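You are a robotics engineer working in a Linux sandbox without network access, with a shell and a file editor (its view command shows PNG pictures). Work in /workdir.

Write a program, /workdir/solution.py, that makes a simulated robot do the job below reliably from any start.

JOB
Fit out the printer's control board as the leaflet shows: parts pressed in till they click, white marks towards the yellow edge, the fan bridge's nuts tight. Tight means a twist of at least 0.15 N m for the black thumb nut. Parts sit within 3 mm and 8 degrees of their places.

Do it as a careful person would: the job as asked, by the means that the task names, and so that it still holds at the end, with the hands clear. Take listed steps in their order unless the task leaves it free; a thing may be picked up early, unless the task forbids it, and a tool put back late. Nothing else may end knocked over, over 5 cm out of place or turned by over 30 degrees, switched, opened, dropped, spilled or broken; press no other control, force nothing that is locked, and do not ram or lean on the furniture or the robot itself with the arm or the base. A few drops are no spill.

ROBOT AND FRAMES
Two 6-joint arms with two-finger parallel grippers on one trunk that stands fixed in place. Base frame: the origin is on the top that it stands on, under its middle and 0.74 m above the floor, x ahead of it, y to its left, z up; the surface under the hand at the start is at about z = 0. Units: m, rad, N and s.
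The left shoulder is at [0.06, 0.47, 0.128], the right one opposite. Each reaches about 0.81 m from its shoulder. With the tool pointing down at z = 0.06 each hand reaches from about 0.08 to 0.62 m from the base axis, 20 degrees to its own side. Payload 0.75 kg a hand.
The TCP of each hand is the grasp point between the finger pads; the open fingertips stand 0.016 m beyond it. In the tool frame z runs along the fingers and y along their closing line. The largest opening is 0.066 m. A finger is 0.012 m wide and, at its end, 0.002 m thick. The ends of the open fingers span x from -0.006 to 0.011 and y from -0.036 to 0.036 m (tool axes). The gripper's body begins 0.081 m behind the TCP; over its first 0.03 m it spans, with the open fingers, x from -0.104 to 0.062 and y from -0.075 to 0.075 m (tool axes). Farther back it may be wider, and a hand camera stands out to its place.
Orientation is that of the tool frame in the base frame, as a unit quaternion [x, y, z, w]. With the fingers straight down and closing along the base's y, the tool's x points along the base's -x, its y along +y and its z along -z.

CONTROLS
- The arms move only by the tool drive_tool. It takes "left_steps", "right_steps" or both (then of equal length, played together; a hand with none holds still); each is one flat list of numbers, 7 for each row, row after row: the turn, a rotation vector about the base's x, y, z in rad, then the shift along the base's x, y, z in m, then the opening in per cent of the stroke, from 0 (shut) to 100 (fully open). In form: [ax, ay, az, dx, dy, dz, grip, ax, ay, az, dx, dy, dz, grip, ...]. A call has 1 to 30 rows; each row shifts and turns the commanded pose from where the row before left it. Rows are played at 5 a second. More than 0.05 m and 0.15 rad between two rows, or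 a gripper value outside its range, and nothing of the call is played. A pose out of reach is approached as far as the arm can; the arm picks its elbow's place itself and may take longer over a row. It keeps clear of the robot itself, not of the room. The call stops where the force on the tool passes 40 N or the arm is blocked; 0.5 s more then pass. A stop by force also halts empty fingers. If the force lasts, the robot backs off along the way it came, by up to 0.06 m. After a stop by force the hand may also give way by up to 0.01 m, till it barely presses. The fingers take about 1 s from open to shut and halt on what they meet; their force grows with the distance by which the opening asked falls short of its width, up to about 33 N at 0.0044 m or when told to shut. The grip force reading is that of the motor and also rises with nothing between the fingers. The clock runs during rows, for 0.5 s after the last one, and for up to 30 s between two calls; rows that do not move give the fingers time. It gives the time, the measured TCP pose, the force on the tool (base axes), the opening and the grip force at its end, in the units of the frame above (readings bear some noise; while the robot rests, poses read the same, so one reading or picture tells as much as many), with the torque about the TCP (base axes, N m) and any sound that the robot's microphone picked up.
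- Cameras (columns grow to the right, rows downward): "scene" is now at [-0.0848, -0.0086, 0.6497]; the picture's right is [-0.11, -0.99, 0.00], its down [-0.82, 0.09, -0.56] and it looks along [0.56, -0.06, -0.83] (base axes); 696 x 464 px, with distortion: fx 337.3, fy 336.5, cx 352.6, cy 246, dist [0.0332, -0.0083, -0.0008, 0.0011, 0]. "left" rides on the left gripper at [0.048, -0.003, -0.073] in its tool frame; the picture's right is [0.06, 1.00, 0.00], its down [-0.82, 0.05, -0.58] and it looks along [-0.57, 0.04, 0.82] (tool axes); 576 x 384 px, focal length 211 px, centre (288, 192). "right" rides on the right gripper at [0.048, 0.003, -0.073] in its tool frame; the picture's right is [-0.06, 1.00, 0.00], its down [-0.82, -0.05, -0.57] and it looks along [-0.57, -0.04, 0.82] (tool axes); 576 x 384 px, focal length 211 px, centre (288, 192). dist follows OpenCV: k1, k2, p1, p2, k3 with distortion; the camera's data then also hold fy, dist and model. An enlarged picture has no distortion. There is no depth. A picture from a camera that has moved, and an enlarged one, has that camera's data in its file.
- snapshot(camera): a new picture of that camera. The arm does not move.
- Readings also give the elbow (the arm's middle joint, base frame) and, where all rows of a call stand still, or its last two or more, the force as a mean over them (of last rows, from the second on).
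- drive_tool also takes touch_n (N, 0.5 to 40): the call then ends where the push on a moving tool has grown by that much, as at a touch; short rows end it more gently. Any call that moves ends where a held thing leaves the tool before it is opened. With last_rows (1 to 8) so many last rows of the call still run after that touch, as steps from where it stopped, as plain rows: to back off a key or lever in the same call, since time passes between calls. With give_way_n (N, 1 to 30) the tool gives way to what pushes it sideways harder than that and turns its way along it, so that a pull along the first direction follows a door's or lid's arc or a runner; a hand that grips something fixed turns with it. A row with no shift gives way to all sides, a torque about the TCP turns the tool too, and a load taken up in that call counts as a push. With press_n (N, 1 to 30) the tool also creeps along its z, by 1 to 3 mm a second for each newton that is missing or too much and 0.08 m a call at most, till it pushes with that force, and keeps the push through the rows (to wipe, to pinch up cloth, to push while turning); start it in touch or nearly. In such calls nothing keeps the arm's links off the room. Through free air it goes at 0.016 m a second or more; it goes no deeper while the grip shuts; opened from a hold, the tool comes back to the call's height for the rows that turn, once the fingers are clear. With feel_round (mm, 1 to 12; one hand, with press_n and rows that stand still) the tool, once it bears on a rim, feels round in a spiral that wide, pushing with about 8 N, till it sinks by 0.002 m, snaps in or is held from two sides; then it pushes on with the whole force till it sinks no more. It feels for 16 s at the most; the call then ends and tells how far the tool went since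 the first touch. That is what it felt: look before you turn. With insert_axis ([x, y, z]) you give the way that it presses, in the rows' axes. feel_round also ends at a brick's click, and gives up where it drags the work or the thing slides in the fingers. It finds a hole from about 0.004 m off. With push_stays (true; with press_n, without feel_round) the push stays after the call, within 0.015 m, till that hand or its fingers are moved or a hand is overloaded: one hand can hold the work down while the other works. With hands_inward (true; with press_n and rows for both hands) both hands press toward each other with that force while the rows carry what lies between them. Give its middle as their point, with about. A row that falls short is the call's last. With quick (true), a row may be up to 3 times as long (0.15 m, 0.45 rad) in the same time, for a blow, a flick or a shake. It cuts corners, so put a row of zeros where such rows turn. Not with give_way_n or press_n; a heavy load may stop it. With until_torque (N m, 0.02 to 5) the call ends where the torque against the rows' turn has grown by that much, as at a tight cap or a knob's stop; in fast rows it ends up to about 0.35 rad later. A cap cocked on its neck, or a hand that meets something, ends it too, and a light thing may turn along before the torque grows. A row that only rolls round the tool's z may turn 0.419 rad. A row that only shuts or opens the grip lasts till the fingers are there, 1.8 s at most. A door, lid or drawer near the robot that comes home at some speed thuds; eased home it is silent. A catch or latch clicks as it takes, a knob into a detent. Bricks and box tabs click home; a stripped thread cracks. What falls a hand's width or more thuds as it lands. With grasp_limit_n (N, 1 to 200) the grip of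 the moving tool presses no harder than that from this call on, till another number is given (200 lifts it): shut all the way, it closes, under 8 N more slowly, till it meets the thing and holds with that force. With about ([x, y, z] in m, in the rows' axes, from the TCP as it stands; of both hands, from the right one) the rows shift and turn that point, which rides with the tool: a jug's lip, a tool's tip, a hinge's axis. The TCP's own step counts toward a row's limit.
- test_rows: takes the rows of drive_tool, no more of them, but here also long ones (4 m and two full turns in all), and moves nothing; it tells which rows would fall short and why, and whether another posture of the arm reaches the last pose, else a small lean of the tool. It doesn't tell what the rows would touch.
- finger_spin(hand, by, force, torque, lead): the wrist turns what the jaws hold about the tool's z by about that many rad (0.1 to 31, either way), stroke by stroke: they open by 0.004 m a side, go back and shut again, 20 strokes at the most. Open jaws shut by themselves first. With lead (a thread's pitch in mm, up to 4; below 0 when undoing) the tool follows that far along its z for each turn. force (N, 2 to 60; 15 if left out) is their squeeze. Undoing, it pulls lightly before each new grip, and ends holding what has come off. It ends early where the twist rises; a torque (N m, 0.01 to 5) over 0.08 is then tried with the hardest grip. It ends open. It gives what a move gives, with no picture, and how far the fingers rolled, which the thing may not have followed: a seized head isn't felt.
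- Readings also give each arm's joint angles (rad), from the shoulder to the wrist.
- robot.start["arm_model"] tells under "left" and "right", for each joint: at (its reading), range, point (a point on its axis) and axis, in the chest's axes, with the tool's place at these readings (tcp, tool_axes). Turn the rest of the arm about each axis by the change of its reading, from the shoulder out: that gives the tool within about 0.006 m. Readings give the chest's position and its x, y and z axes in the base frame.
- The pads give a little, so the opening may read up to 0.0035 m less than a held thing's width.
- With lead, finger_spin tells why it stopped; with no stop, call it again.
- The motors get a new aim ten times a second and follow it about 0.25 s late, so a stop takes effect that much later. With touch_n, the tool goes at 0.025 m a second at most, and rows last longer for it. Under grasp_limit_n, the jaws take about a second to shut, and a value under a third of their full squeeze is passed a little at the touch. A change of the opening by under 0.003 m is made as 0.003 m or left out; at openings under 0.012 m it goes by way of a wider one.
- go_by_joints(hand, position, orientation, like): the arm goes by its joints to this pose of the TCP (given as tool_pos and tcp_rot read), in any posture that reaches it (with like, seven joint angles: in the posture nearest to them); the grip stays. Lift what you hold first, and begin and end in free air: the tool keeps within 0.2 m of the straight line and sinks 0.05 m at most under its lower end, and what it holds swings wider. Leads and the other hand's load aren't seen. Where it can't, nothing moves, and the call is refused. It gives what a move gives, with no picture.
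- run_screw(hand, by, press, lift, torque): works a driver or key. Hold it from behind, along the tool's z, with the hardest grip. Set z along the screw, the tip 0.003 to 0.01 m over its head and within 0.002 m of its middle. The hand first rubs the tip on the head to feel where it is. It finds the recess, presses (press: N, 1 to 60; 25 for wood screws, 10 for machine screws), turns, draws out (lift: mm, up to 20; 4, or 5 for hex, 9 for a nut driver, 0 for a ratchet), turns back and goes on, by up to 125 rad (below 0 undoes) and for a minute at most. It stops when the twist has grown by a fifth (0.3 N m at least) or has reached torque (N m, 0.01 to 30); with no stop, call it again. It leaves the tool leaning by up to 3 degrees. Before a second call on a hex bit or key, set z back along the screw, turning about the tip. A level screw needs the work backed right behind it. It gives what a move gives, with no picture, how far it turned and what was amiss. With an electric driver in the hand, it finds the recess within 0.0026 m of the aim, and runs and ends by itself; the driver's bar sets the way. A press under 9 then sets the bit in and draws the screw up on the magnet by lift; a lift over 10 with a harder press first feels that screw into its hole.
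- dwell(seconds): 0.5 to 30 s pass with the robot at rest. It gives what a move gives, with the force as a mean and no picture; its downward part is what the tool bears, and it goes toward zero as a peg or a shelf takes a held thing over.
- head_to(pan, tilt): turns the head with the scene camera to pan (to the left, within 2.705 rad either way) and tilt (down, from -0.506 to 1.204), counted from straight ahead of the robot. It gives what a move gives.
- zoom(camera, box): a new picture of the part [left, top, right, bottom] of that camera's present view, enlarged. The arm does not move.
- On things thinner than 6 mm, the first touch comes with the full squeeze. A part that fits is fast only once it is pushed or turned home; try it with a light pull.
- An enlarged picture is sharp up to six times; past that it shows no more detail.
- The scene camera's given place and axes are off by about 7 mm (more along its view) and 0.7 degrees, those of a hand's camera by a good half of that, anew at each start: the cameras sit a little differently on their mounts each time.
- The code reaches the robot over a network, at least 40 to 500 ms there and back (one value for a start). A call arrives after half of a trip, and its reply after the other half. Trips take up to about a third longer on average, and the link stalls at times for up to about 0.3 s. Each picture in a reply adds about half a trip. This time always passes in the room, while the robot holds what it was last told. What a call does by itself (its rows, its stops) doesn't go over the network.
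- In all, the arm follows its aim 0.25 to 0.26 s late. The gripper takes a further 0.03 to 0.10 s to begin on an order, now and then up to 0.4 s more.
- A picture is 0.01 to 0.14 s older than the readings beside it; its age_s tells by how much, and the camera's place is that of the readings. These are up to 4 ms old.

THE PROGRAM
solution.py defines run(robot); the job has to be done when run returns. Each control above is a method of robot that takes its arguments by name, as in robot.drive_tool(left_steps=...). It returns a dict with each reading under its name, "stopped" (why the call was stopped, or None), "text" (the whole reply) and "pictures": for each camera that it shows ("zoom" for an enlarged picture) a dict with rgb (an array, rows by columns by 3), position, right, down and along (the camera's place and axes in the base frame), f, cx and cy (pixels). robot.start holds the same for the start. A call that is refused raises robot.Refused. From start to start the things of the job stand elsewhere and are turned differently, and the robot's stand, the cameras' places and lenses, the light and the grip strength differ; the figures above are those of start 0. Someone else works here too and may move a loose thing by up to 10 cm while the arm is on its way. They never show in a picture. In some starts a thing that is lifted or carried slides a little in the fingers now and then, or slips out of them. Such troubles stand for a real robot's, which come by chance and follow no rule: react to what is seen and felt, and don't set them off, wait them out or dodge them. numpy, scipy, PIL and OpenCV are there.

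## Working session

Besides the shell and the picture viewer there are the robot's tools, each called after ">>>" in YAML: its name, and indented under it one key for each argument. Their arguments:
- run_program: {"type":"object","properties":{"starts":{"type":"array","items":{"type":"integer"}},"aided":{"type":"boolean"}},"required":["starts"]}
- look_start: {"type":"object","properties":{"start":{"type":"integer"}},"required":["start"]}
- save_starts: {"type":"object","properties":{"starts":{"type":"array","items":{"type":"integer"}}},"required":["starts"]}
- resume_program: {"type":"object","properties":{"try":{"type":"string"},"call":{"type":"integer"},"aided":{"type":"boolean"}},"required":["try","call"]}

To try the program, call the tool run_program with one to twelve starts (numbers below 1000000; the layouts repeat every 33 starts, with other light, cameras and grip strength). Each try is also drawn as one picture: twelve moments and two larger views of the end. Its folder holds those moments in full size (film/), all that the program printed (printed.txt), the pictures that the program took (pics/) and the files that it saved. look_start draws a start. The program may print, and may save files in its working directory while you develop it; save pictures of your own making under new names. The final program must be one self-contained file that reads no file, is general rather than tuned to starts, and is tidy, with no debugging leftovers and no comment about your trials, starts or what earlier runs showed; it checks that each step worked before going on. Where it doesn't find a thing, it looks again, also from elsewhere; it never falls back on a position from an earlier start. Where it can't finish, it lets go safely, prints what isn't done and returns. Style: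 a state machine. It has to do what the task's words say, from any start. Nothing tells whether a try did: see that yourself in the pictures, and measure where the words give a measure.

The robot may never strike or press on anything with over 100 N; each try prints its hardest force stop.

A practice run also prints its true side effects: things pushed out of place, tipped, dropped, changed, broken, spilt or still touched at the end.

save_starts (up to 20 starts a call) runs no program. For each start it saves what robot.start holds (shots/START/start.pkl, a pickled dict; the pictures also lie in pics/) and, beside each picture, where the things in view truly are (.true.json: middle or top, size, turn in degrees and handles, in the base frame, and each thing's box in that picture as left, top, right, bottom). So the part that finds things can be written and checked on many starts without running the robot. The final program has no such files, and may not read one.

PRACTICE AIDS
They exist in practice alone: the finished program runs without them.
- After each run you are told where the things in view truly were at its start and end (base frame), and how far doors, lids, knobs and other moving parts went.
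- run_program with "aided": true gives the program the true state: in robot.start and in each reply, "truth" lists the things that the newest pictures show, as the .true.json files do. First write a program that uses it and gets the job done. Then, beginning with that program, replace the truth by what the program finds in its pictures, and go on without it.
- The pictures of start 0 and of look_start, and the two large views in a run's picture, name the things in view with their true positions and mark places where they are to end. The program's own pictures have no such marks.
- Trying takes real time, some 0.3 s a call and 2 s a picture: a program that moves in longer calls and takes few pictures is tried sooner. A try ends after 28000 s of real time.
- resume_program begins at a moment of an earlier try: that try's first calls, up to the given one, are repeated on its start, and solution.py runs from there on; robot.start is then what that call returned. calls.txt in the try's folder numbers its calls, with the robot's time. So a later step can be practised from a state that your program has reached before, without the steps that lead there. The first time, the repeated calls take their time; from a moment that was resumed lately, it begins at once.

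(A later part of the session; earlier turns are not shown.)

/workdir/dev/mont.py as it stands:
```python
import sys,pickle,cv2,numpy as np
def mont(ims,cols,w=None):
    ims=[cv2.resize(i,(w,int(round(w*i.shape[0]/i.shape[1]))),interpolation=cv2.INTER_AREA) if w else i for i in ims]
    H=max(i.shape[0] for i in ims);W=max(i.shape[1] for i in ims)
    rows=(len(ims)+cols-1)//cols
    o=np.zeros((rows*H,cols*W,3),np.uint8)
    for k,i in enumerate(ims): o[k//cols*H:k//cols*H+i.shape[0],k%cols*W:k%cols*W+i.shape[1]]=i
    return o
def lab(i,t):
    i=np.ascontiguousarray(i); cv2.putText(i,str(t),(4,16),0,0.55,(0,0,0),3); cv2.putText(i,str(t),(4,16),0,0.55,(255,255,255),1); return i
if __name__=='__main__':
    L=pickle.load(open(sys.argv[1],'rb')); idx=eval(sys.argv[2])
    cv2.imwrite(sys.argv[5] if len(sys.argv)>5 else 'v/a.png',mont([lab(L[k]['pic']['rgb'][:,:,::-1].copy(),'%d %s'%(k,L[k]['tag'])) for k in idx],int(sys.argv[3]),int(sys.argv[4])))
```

View /workdir/v/a.png

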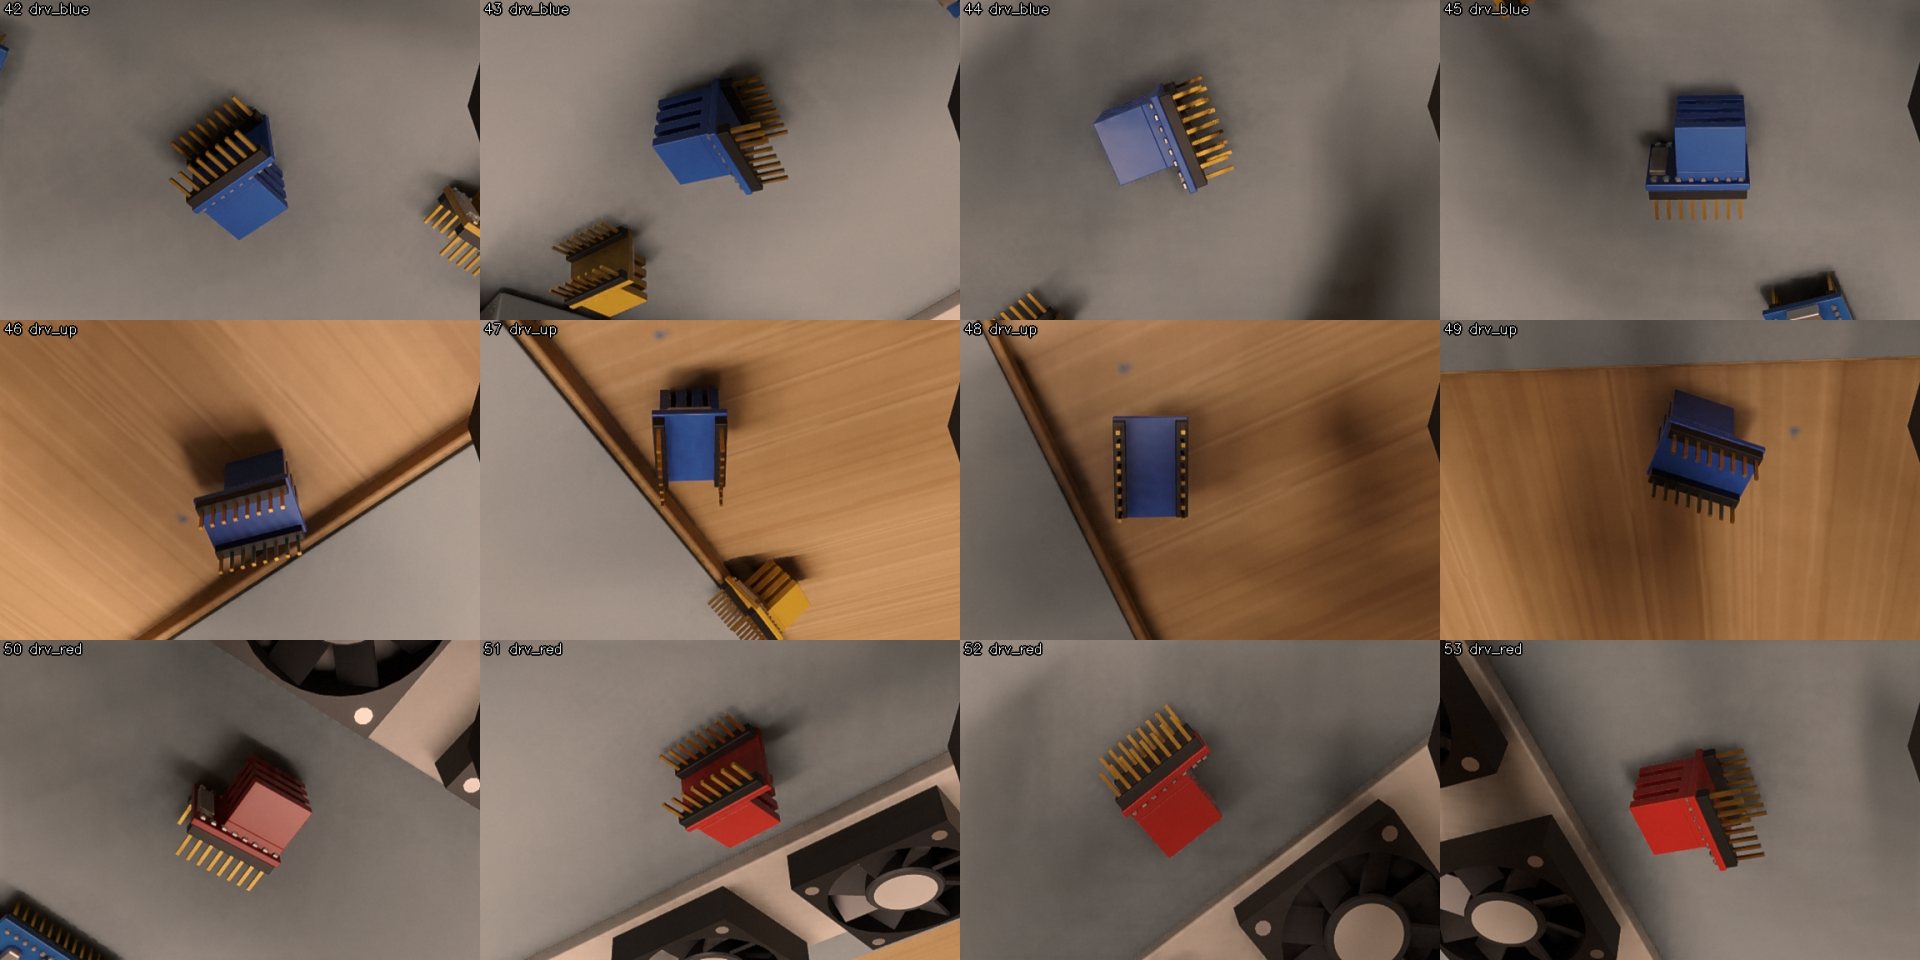

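View /workdir/v/b.png

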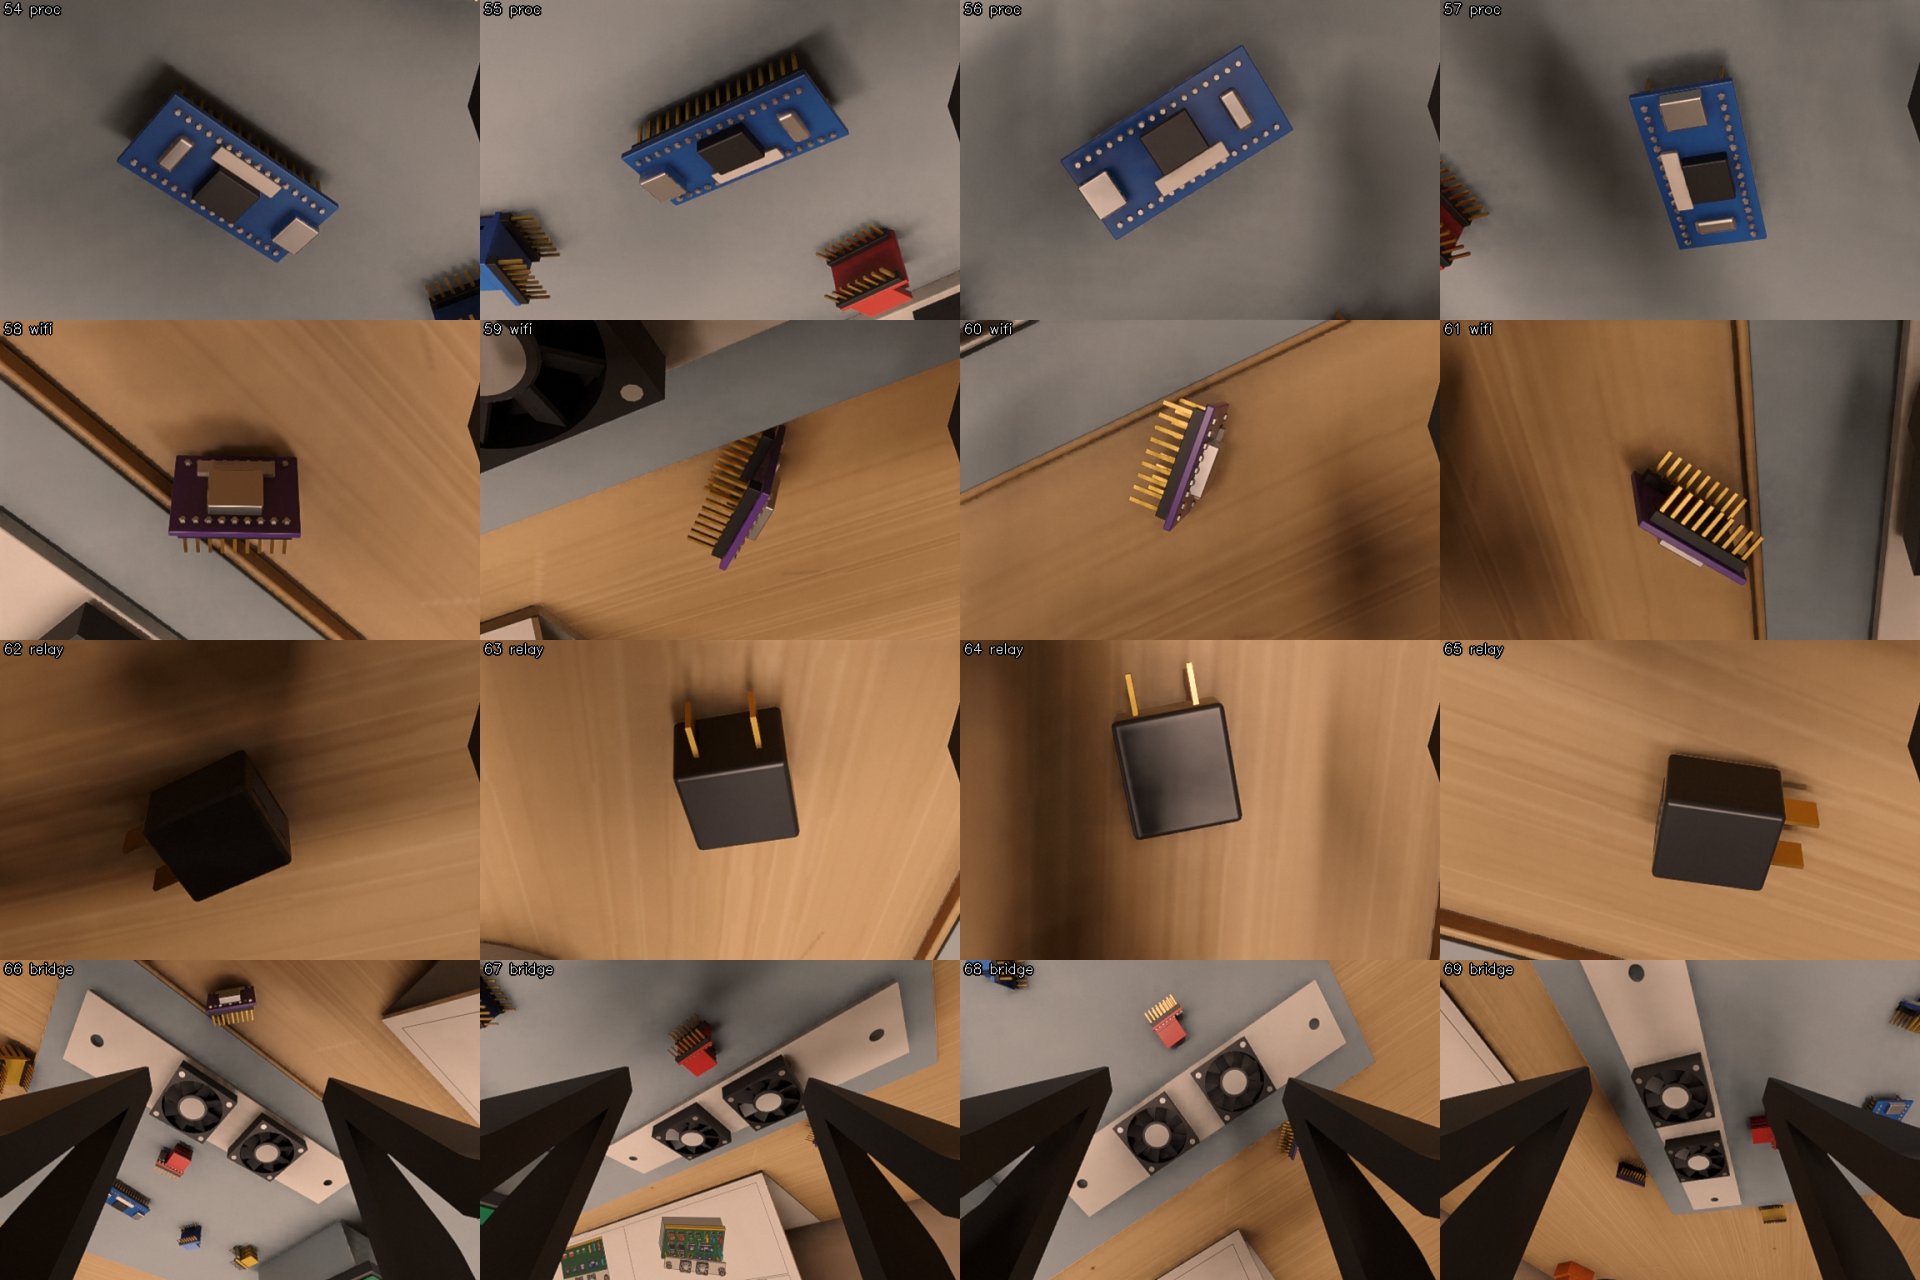

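View /workdir/v/c.png

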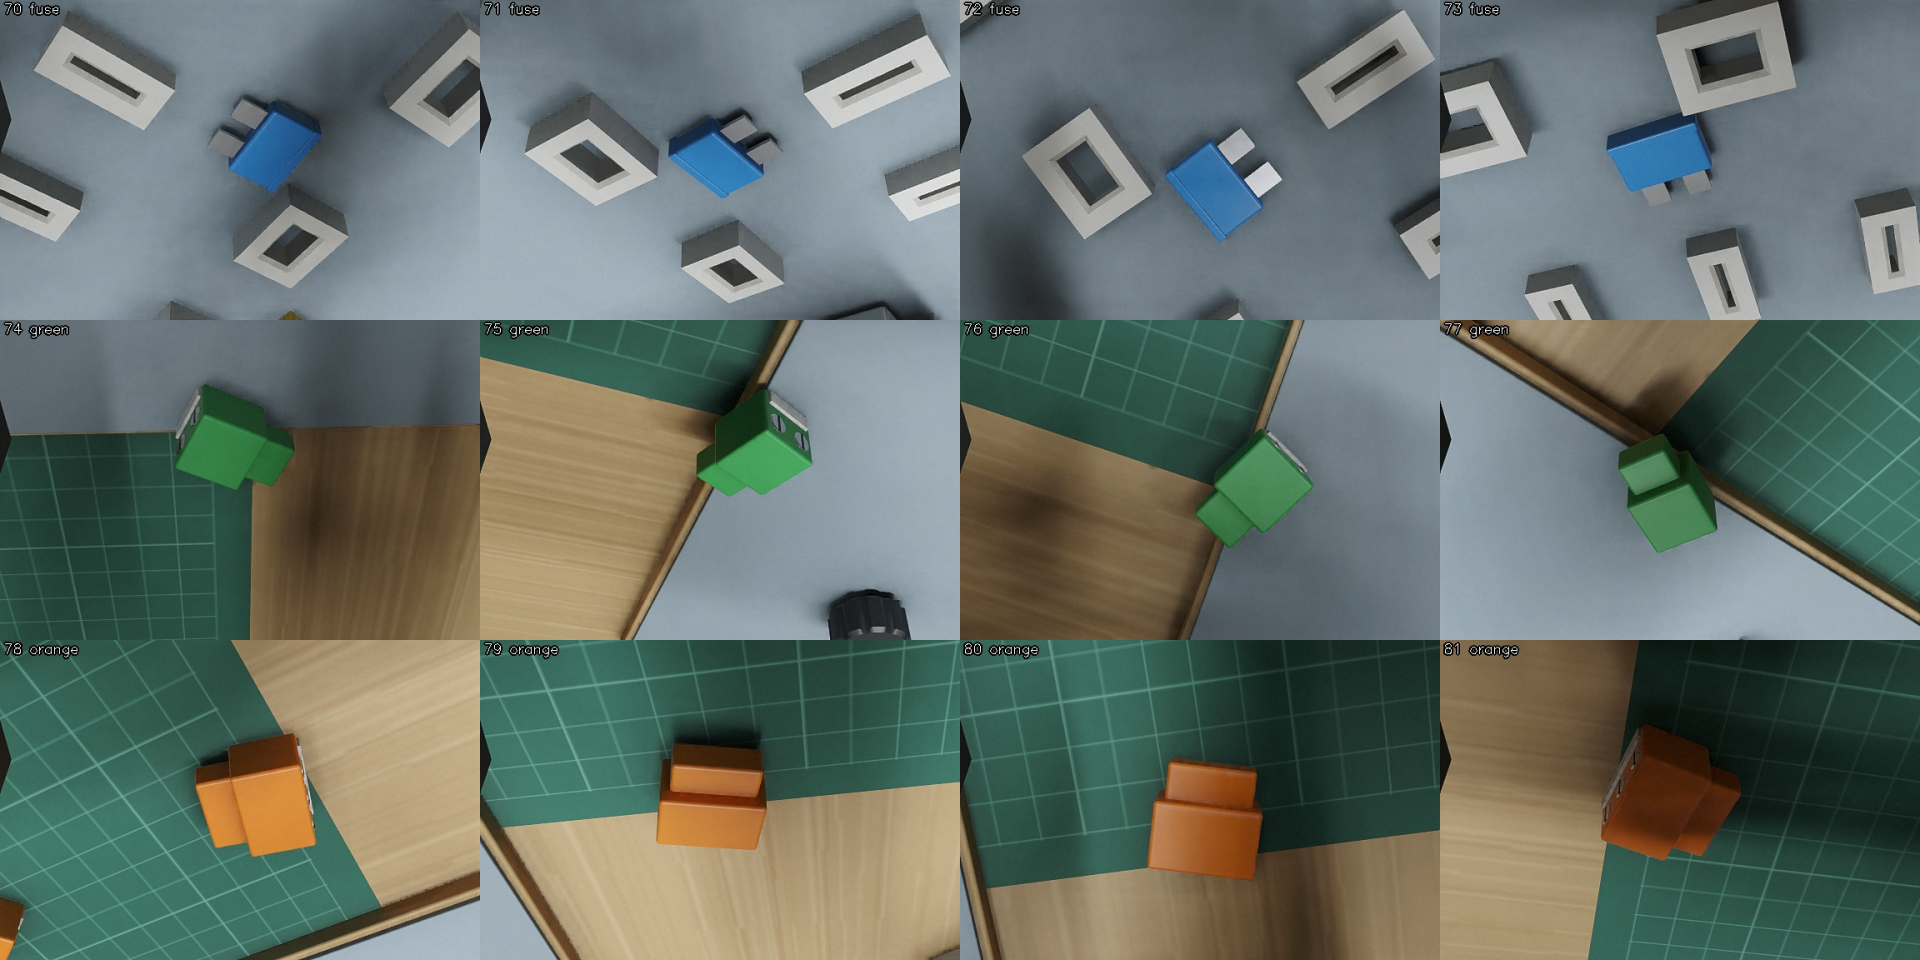

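```bash
cd /workdir && python3 -c "
import json,collections,numpy as np
T=collections.defaultdict(list)
for s in range(33):
    th={}
    for c in ['scene','left','right']:
        for t in json.load(open(f'shots/{s}/pics/000_{c}.true.json'))['things']:
            th[(t['name'],tuple(t['centre']))]=t
    for t in th.values():
        n=t['name'].split(' ',1)[1] if t['name'].split()[0] in('red','blue','gold','yellow') else t['name']
        T[n].append(t)
for n,l in T.items():
    c=np.array([t['centre'] for t in l])
    sh=np.array([0.06,0.47*np.sign(c[0,1])])
    d=np.linalg.norm(c[:,:2]-sh,axis=1)
    print(n,len(l),c.min(0),c.max(0),'shoulder dist %.3f %.3f'%(d.min(),d.max()))
    print('   ',sorted(collections.Counter((t['tilt'],round((t['foot_top_z'][1]-t['foot_top_z'][0])*1000)) for t in l).items()))
print([(t['centre'][:2],t['yaw']) for t in T['fan bridge']])
import pickle,cv2
ims=[]
for s in range(4,33):
    st=pickle.load(open(f'shots/{s}/start.pkl','rb'))
    ims.append(st['pictures']['scene']['rgb'][:,:,::-1])
import sys; sys.path.insert(0,'dev')
from mont import *
cv2.imwrite('v/a.png',mont([lab(i,k+4) for k,i in enumerate(ims[:16])],4,500))
"
```

```text
fan bridge 33 [0.385 0.045 0.016] [0.46  0.445 0.016] shoulder dist 0.376 0.567
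    [((0, 15), 33)]
driver module 165 [ 0.248 -0.022  0.008] [0.6   0.566 0.02 ] shoulder dist 0.217 0.604
    [((0, 23), 15), ((67, 23), 1), ((68, 23), 1), ((68, 24), 1), ((69, 23), 1), ((73, 24), 1), ((73, 25), 1), ((75, 25), 1), ((90, 15), 1), ((92, 24), 1), ((94, 23), 8), ((96, 17), 117), ((97, 19), 1), ((97, 28), 1), ((107, 28), 1), ((110, 29), 1), ((117, 30), 3), ((118, 24), 1), ((125, 26), 2), ((180, 23), 6)]
processor module 33 [0.265 0.105 0.007] [0.524 0.521 0.015] shoulder dist 0.249 0.567
    [((0, 13), 27), ((16, 26), 1), ((19, 27), 1), ((74, 23), 1), ((180, 13), 3)]
wireless module 33 [ 0.297 -0.019  0.007] [0.524 0.483 0.015] shoulder dist 0.263 0.570
    [((0, 13), 28), ((73, 28), 1), ((74, 23), 2), ((180, 13), 2)]
plug-in relay 66 [ 0.058 -0.005  0.008] [0.345 0.594 0.016] shoulder dist 0.135 0.498
    [((70, 26), 1), ((76, 26), 1), ((90, 16), 59), ((90, 22), 1), ((90, 23), 1), ((101, 26), 1), ((118, 29), 1), ((118, 30), 1)]
fuse 99 [ 0.054 -0.623  0.003] [0.371 0.055 0.011] shoulder dist 0.135 0.588
    [((89, 17), 1), ((90, 5), 96), ((107, 15), 1), ((136, 17), 1)]
green terminal block 66 [ 0.033 -0.573  0.007] [ 0.37  -0.063  0.015] shoulder dist 0.123 0.460
    [((68, 26), 1), ((90, 13), 64), ((90, 15), 1)]
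orange terminal block 33 [ 0.055 -0.511  0.007] [0.364 0.028 0.015] shoulder dist 0.148 0.524
    [((90, 13), 30), ((110, 25), 1), ((128, 25), 1), ((180, 23), 1)]
[([0.385, 0.245], -90.0), ([0.453, 0.27], 110.0), ([0.447, 0.279], -92.0), ([0.435, 0.245], -90.0), ([0.415, 0.232], -86.0), ([0.45, 0.409], 5.0), ([0.41, 0.293], 92.0), ([0.435, 0.245], -90.0), ([0.435, 0.245], -90.0), ([0.435, 0.245], -90.0), ([0.435, 0.045], -90.0), ([0.385, 0.245], -90.0), ([0.435, 0.145], -90.0), ([0.435, 0.245], -90.0), ([0.435, 0.445], -90.0), ([0.458, 0.308], -95.0), ([0.435, 0.295], -90.0), ([0.435, 0.345], -90.0), ([0.435, 0.245], -90.0), ([0.46, 0.231], 103.0), ([0.435, 0.145], -90.0), ([0.449, 0.33], -87.0), ([0.435, 0.195], -90.0), ([0.435, 0.145], -90.0), ([0.435, 0.145], -90.0), ([0.435, 0.095], -90.0), ([0.435, 0.245], -90.0), ([0.435, 0.145], -90.0), ([0.435, 0.245], -90.0), ([0.435, 0.245], -90.0), ([0.435, 0.245], -90.0), ([0.435, 0.195], -90.0), ([0.435, 0.145], -90.0)]
```

View /workdir/v/a.png

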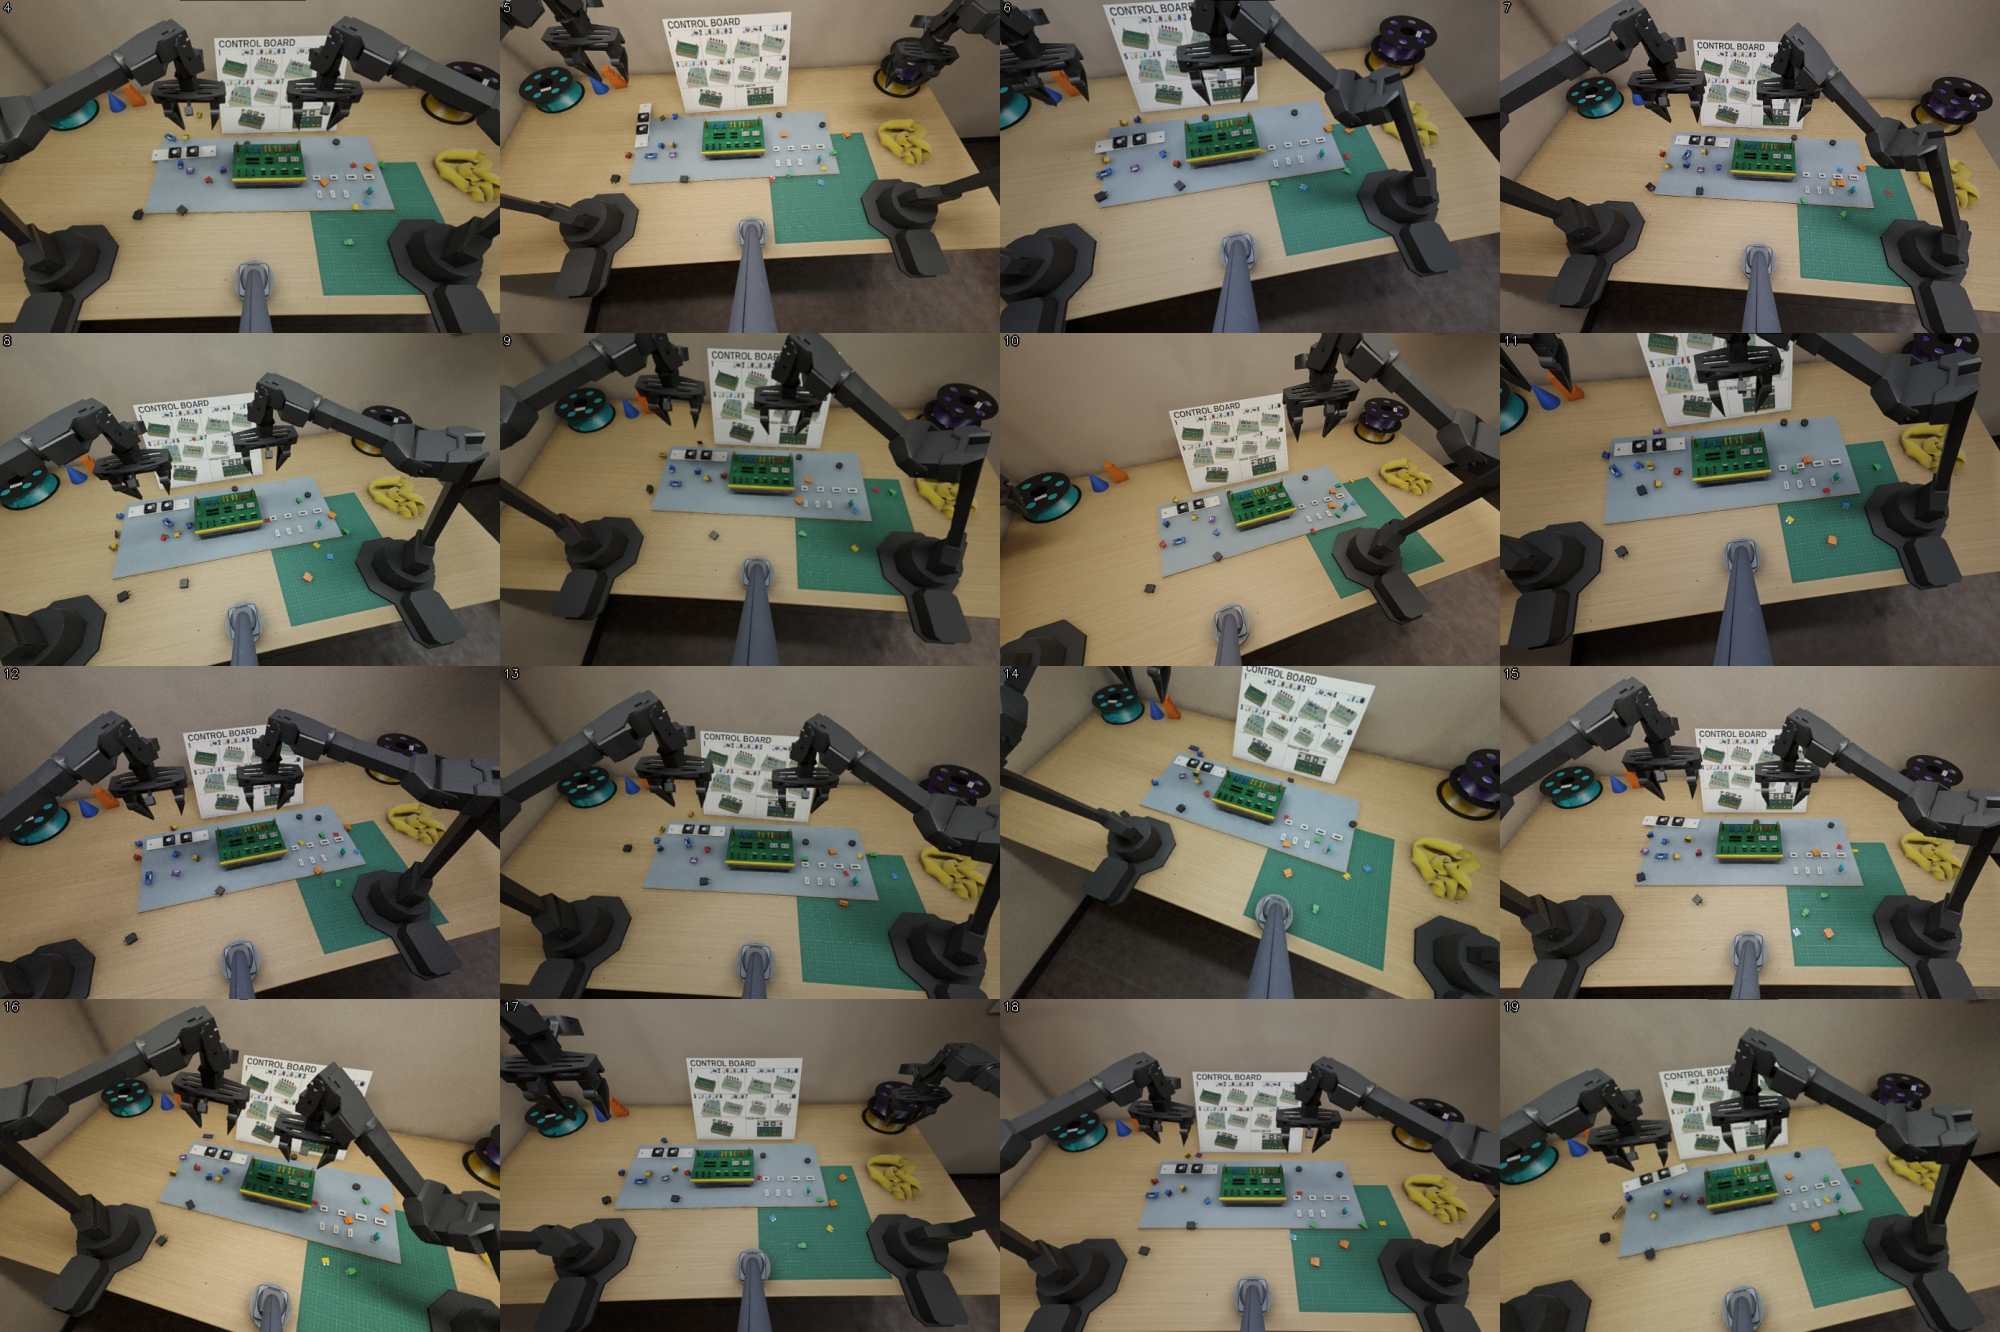

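```bash
cd /workdir && ls -l --time-style=full-iso runs/007_start0 | cut -c30-; python3 dev/mont.py runs/007_start0/log.pkl "[5,9,11,15,17,19,21,4,10]" 3 576 v/a.png
```

```text
3222 1970-01-01 00:00:00.000000000 +0000 calls.txt
4096 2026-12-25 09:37:46.226345026 +0000 film
7546 1970-01-01 00:00:00.000000000 +0000 film.png
6899 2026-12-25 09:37:26.618344199 +0000 log.pkl
4096 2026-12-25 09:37:23.899040760 +0000 pics
2042 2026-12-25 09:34:42.270337267 +0000 printed.txt
1780 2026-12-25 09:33:28.298600115 +0000 solution.py
```

View /workdir/v/a.png

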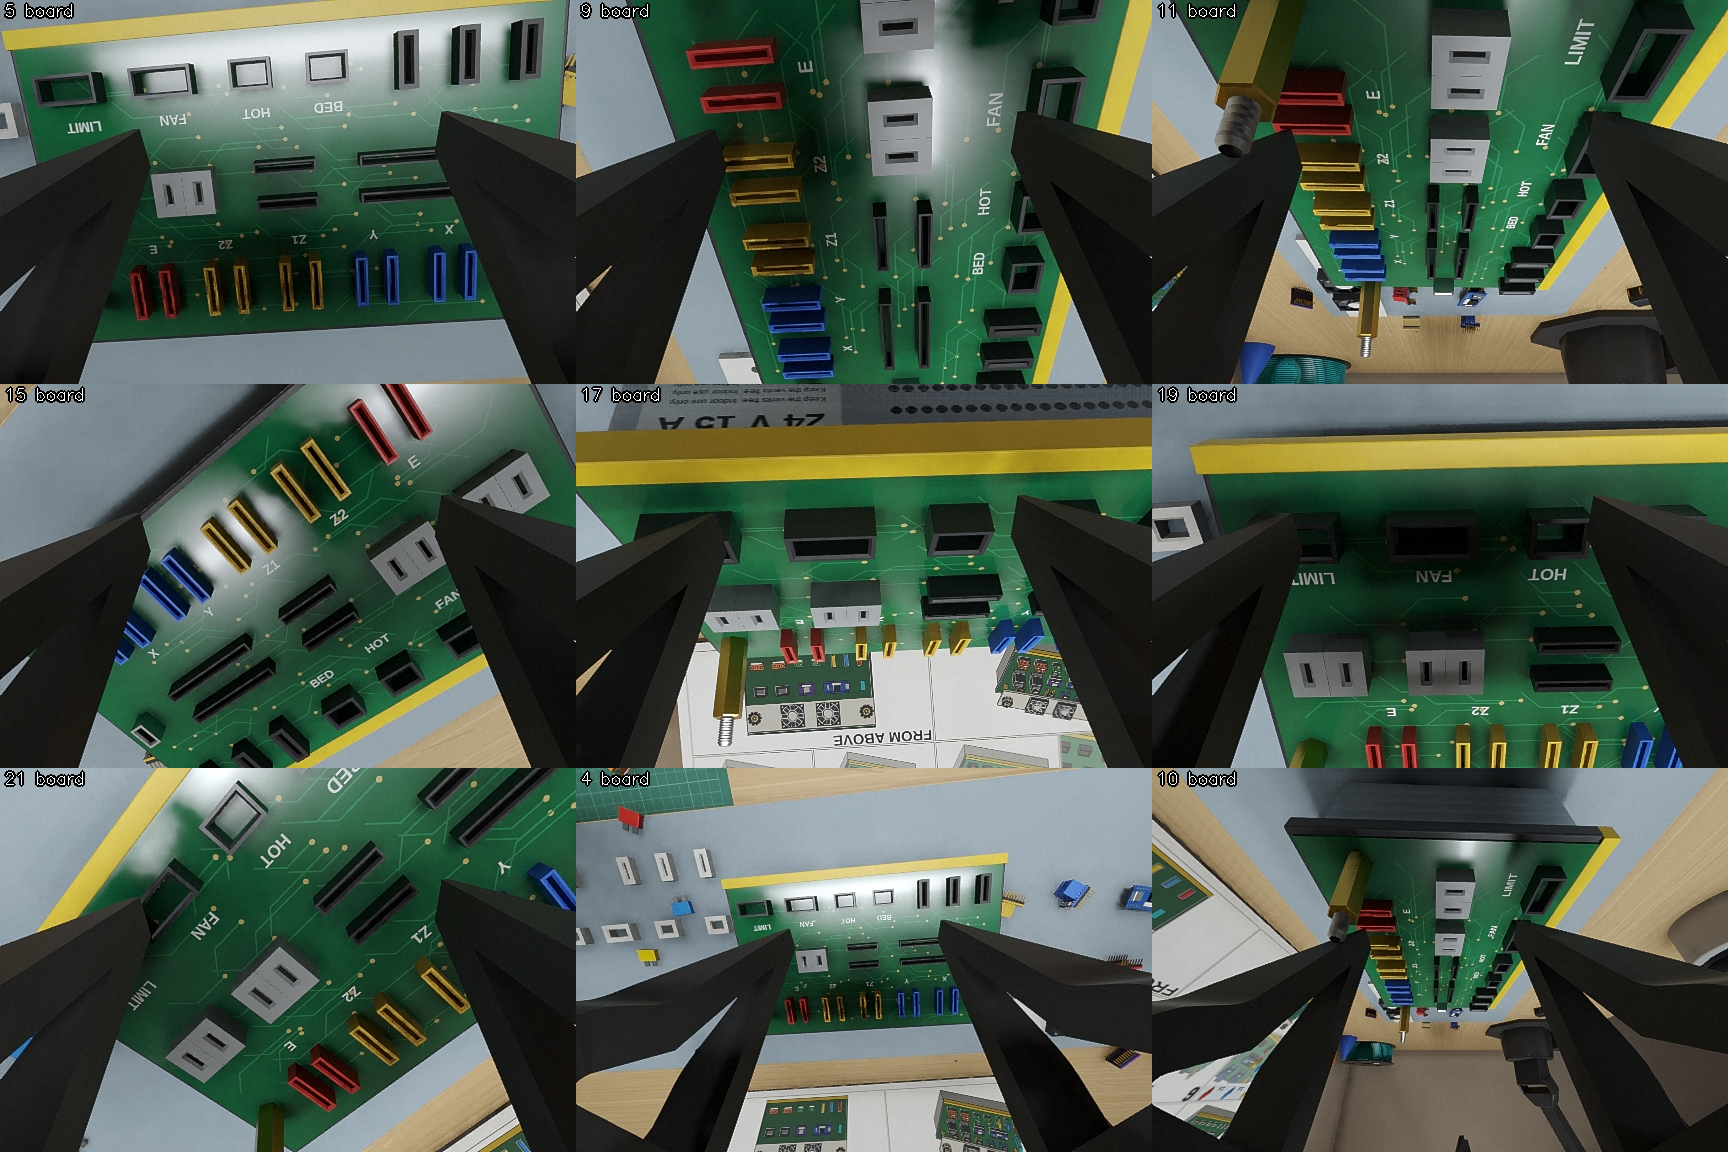

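```bash
cd /workdir && python3 -c "
import pickle,cv2,numpy as np
L=pickle.load(open('runs/007_start0/log.pkl','rb'))
p=L[1]['pic']
R=np.c_[p['right'],p['down'],p['along']]
# ortho view at z, 6 px/mm
z=0.058
X,Y=np.meshgrid(0.385-np.arange(960)/6000,0.125-np.arange(1500)/6000,indexing='ij')
P=(np.stack([X,Y,np.full_like(X,z)],-1)-p['position'])@R
u=p['f']*P[...,0]/P[...,2]+p['cx'];v=p['f']*P[...,1]/P[...,2]+p['cy']
o=cv2.remap(p['rgb'][:,:,::-1].copy(),u.astype('f'),v.astype('f'),cv2.INTER_CUBIC)
for k in range(0,1500,60): cv2.line(o,(k,0),(k,10),(0,0,255)); cv2.putText(o,str(125-k//6),(k,24),0,0.4,(0,0,255))
for k in range(0,960,60): cv2.line(o,(0,k),(10,k),(0,0,255)); cv2.putText(o,str(385-k//6),(12,k+4),0,0.4,(0,0,255))
cv2.imwrite('v/a.png',o)
"
```

```text
(no output)
```

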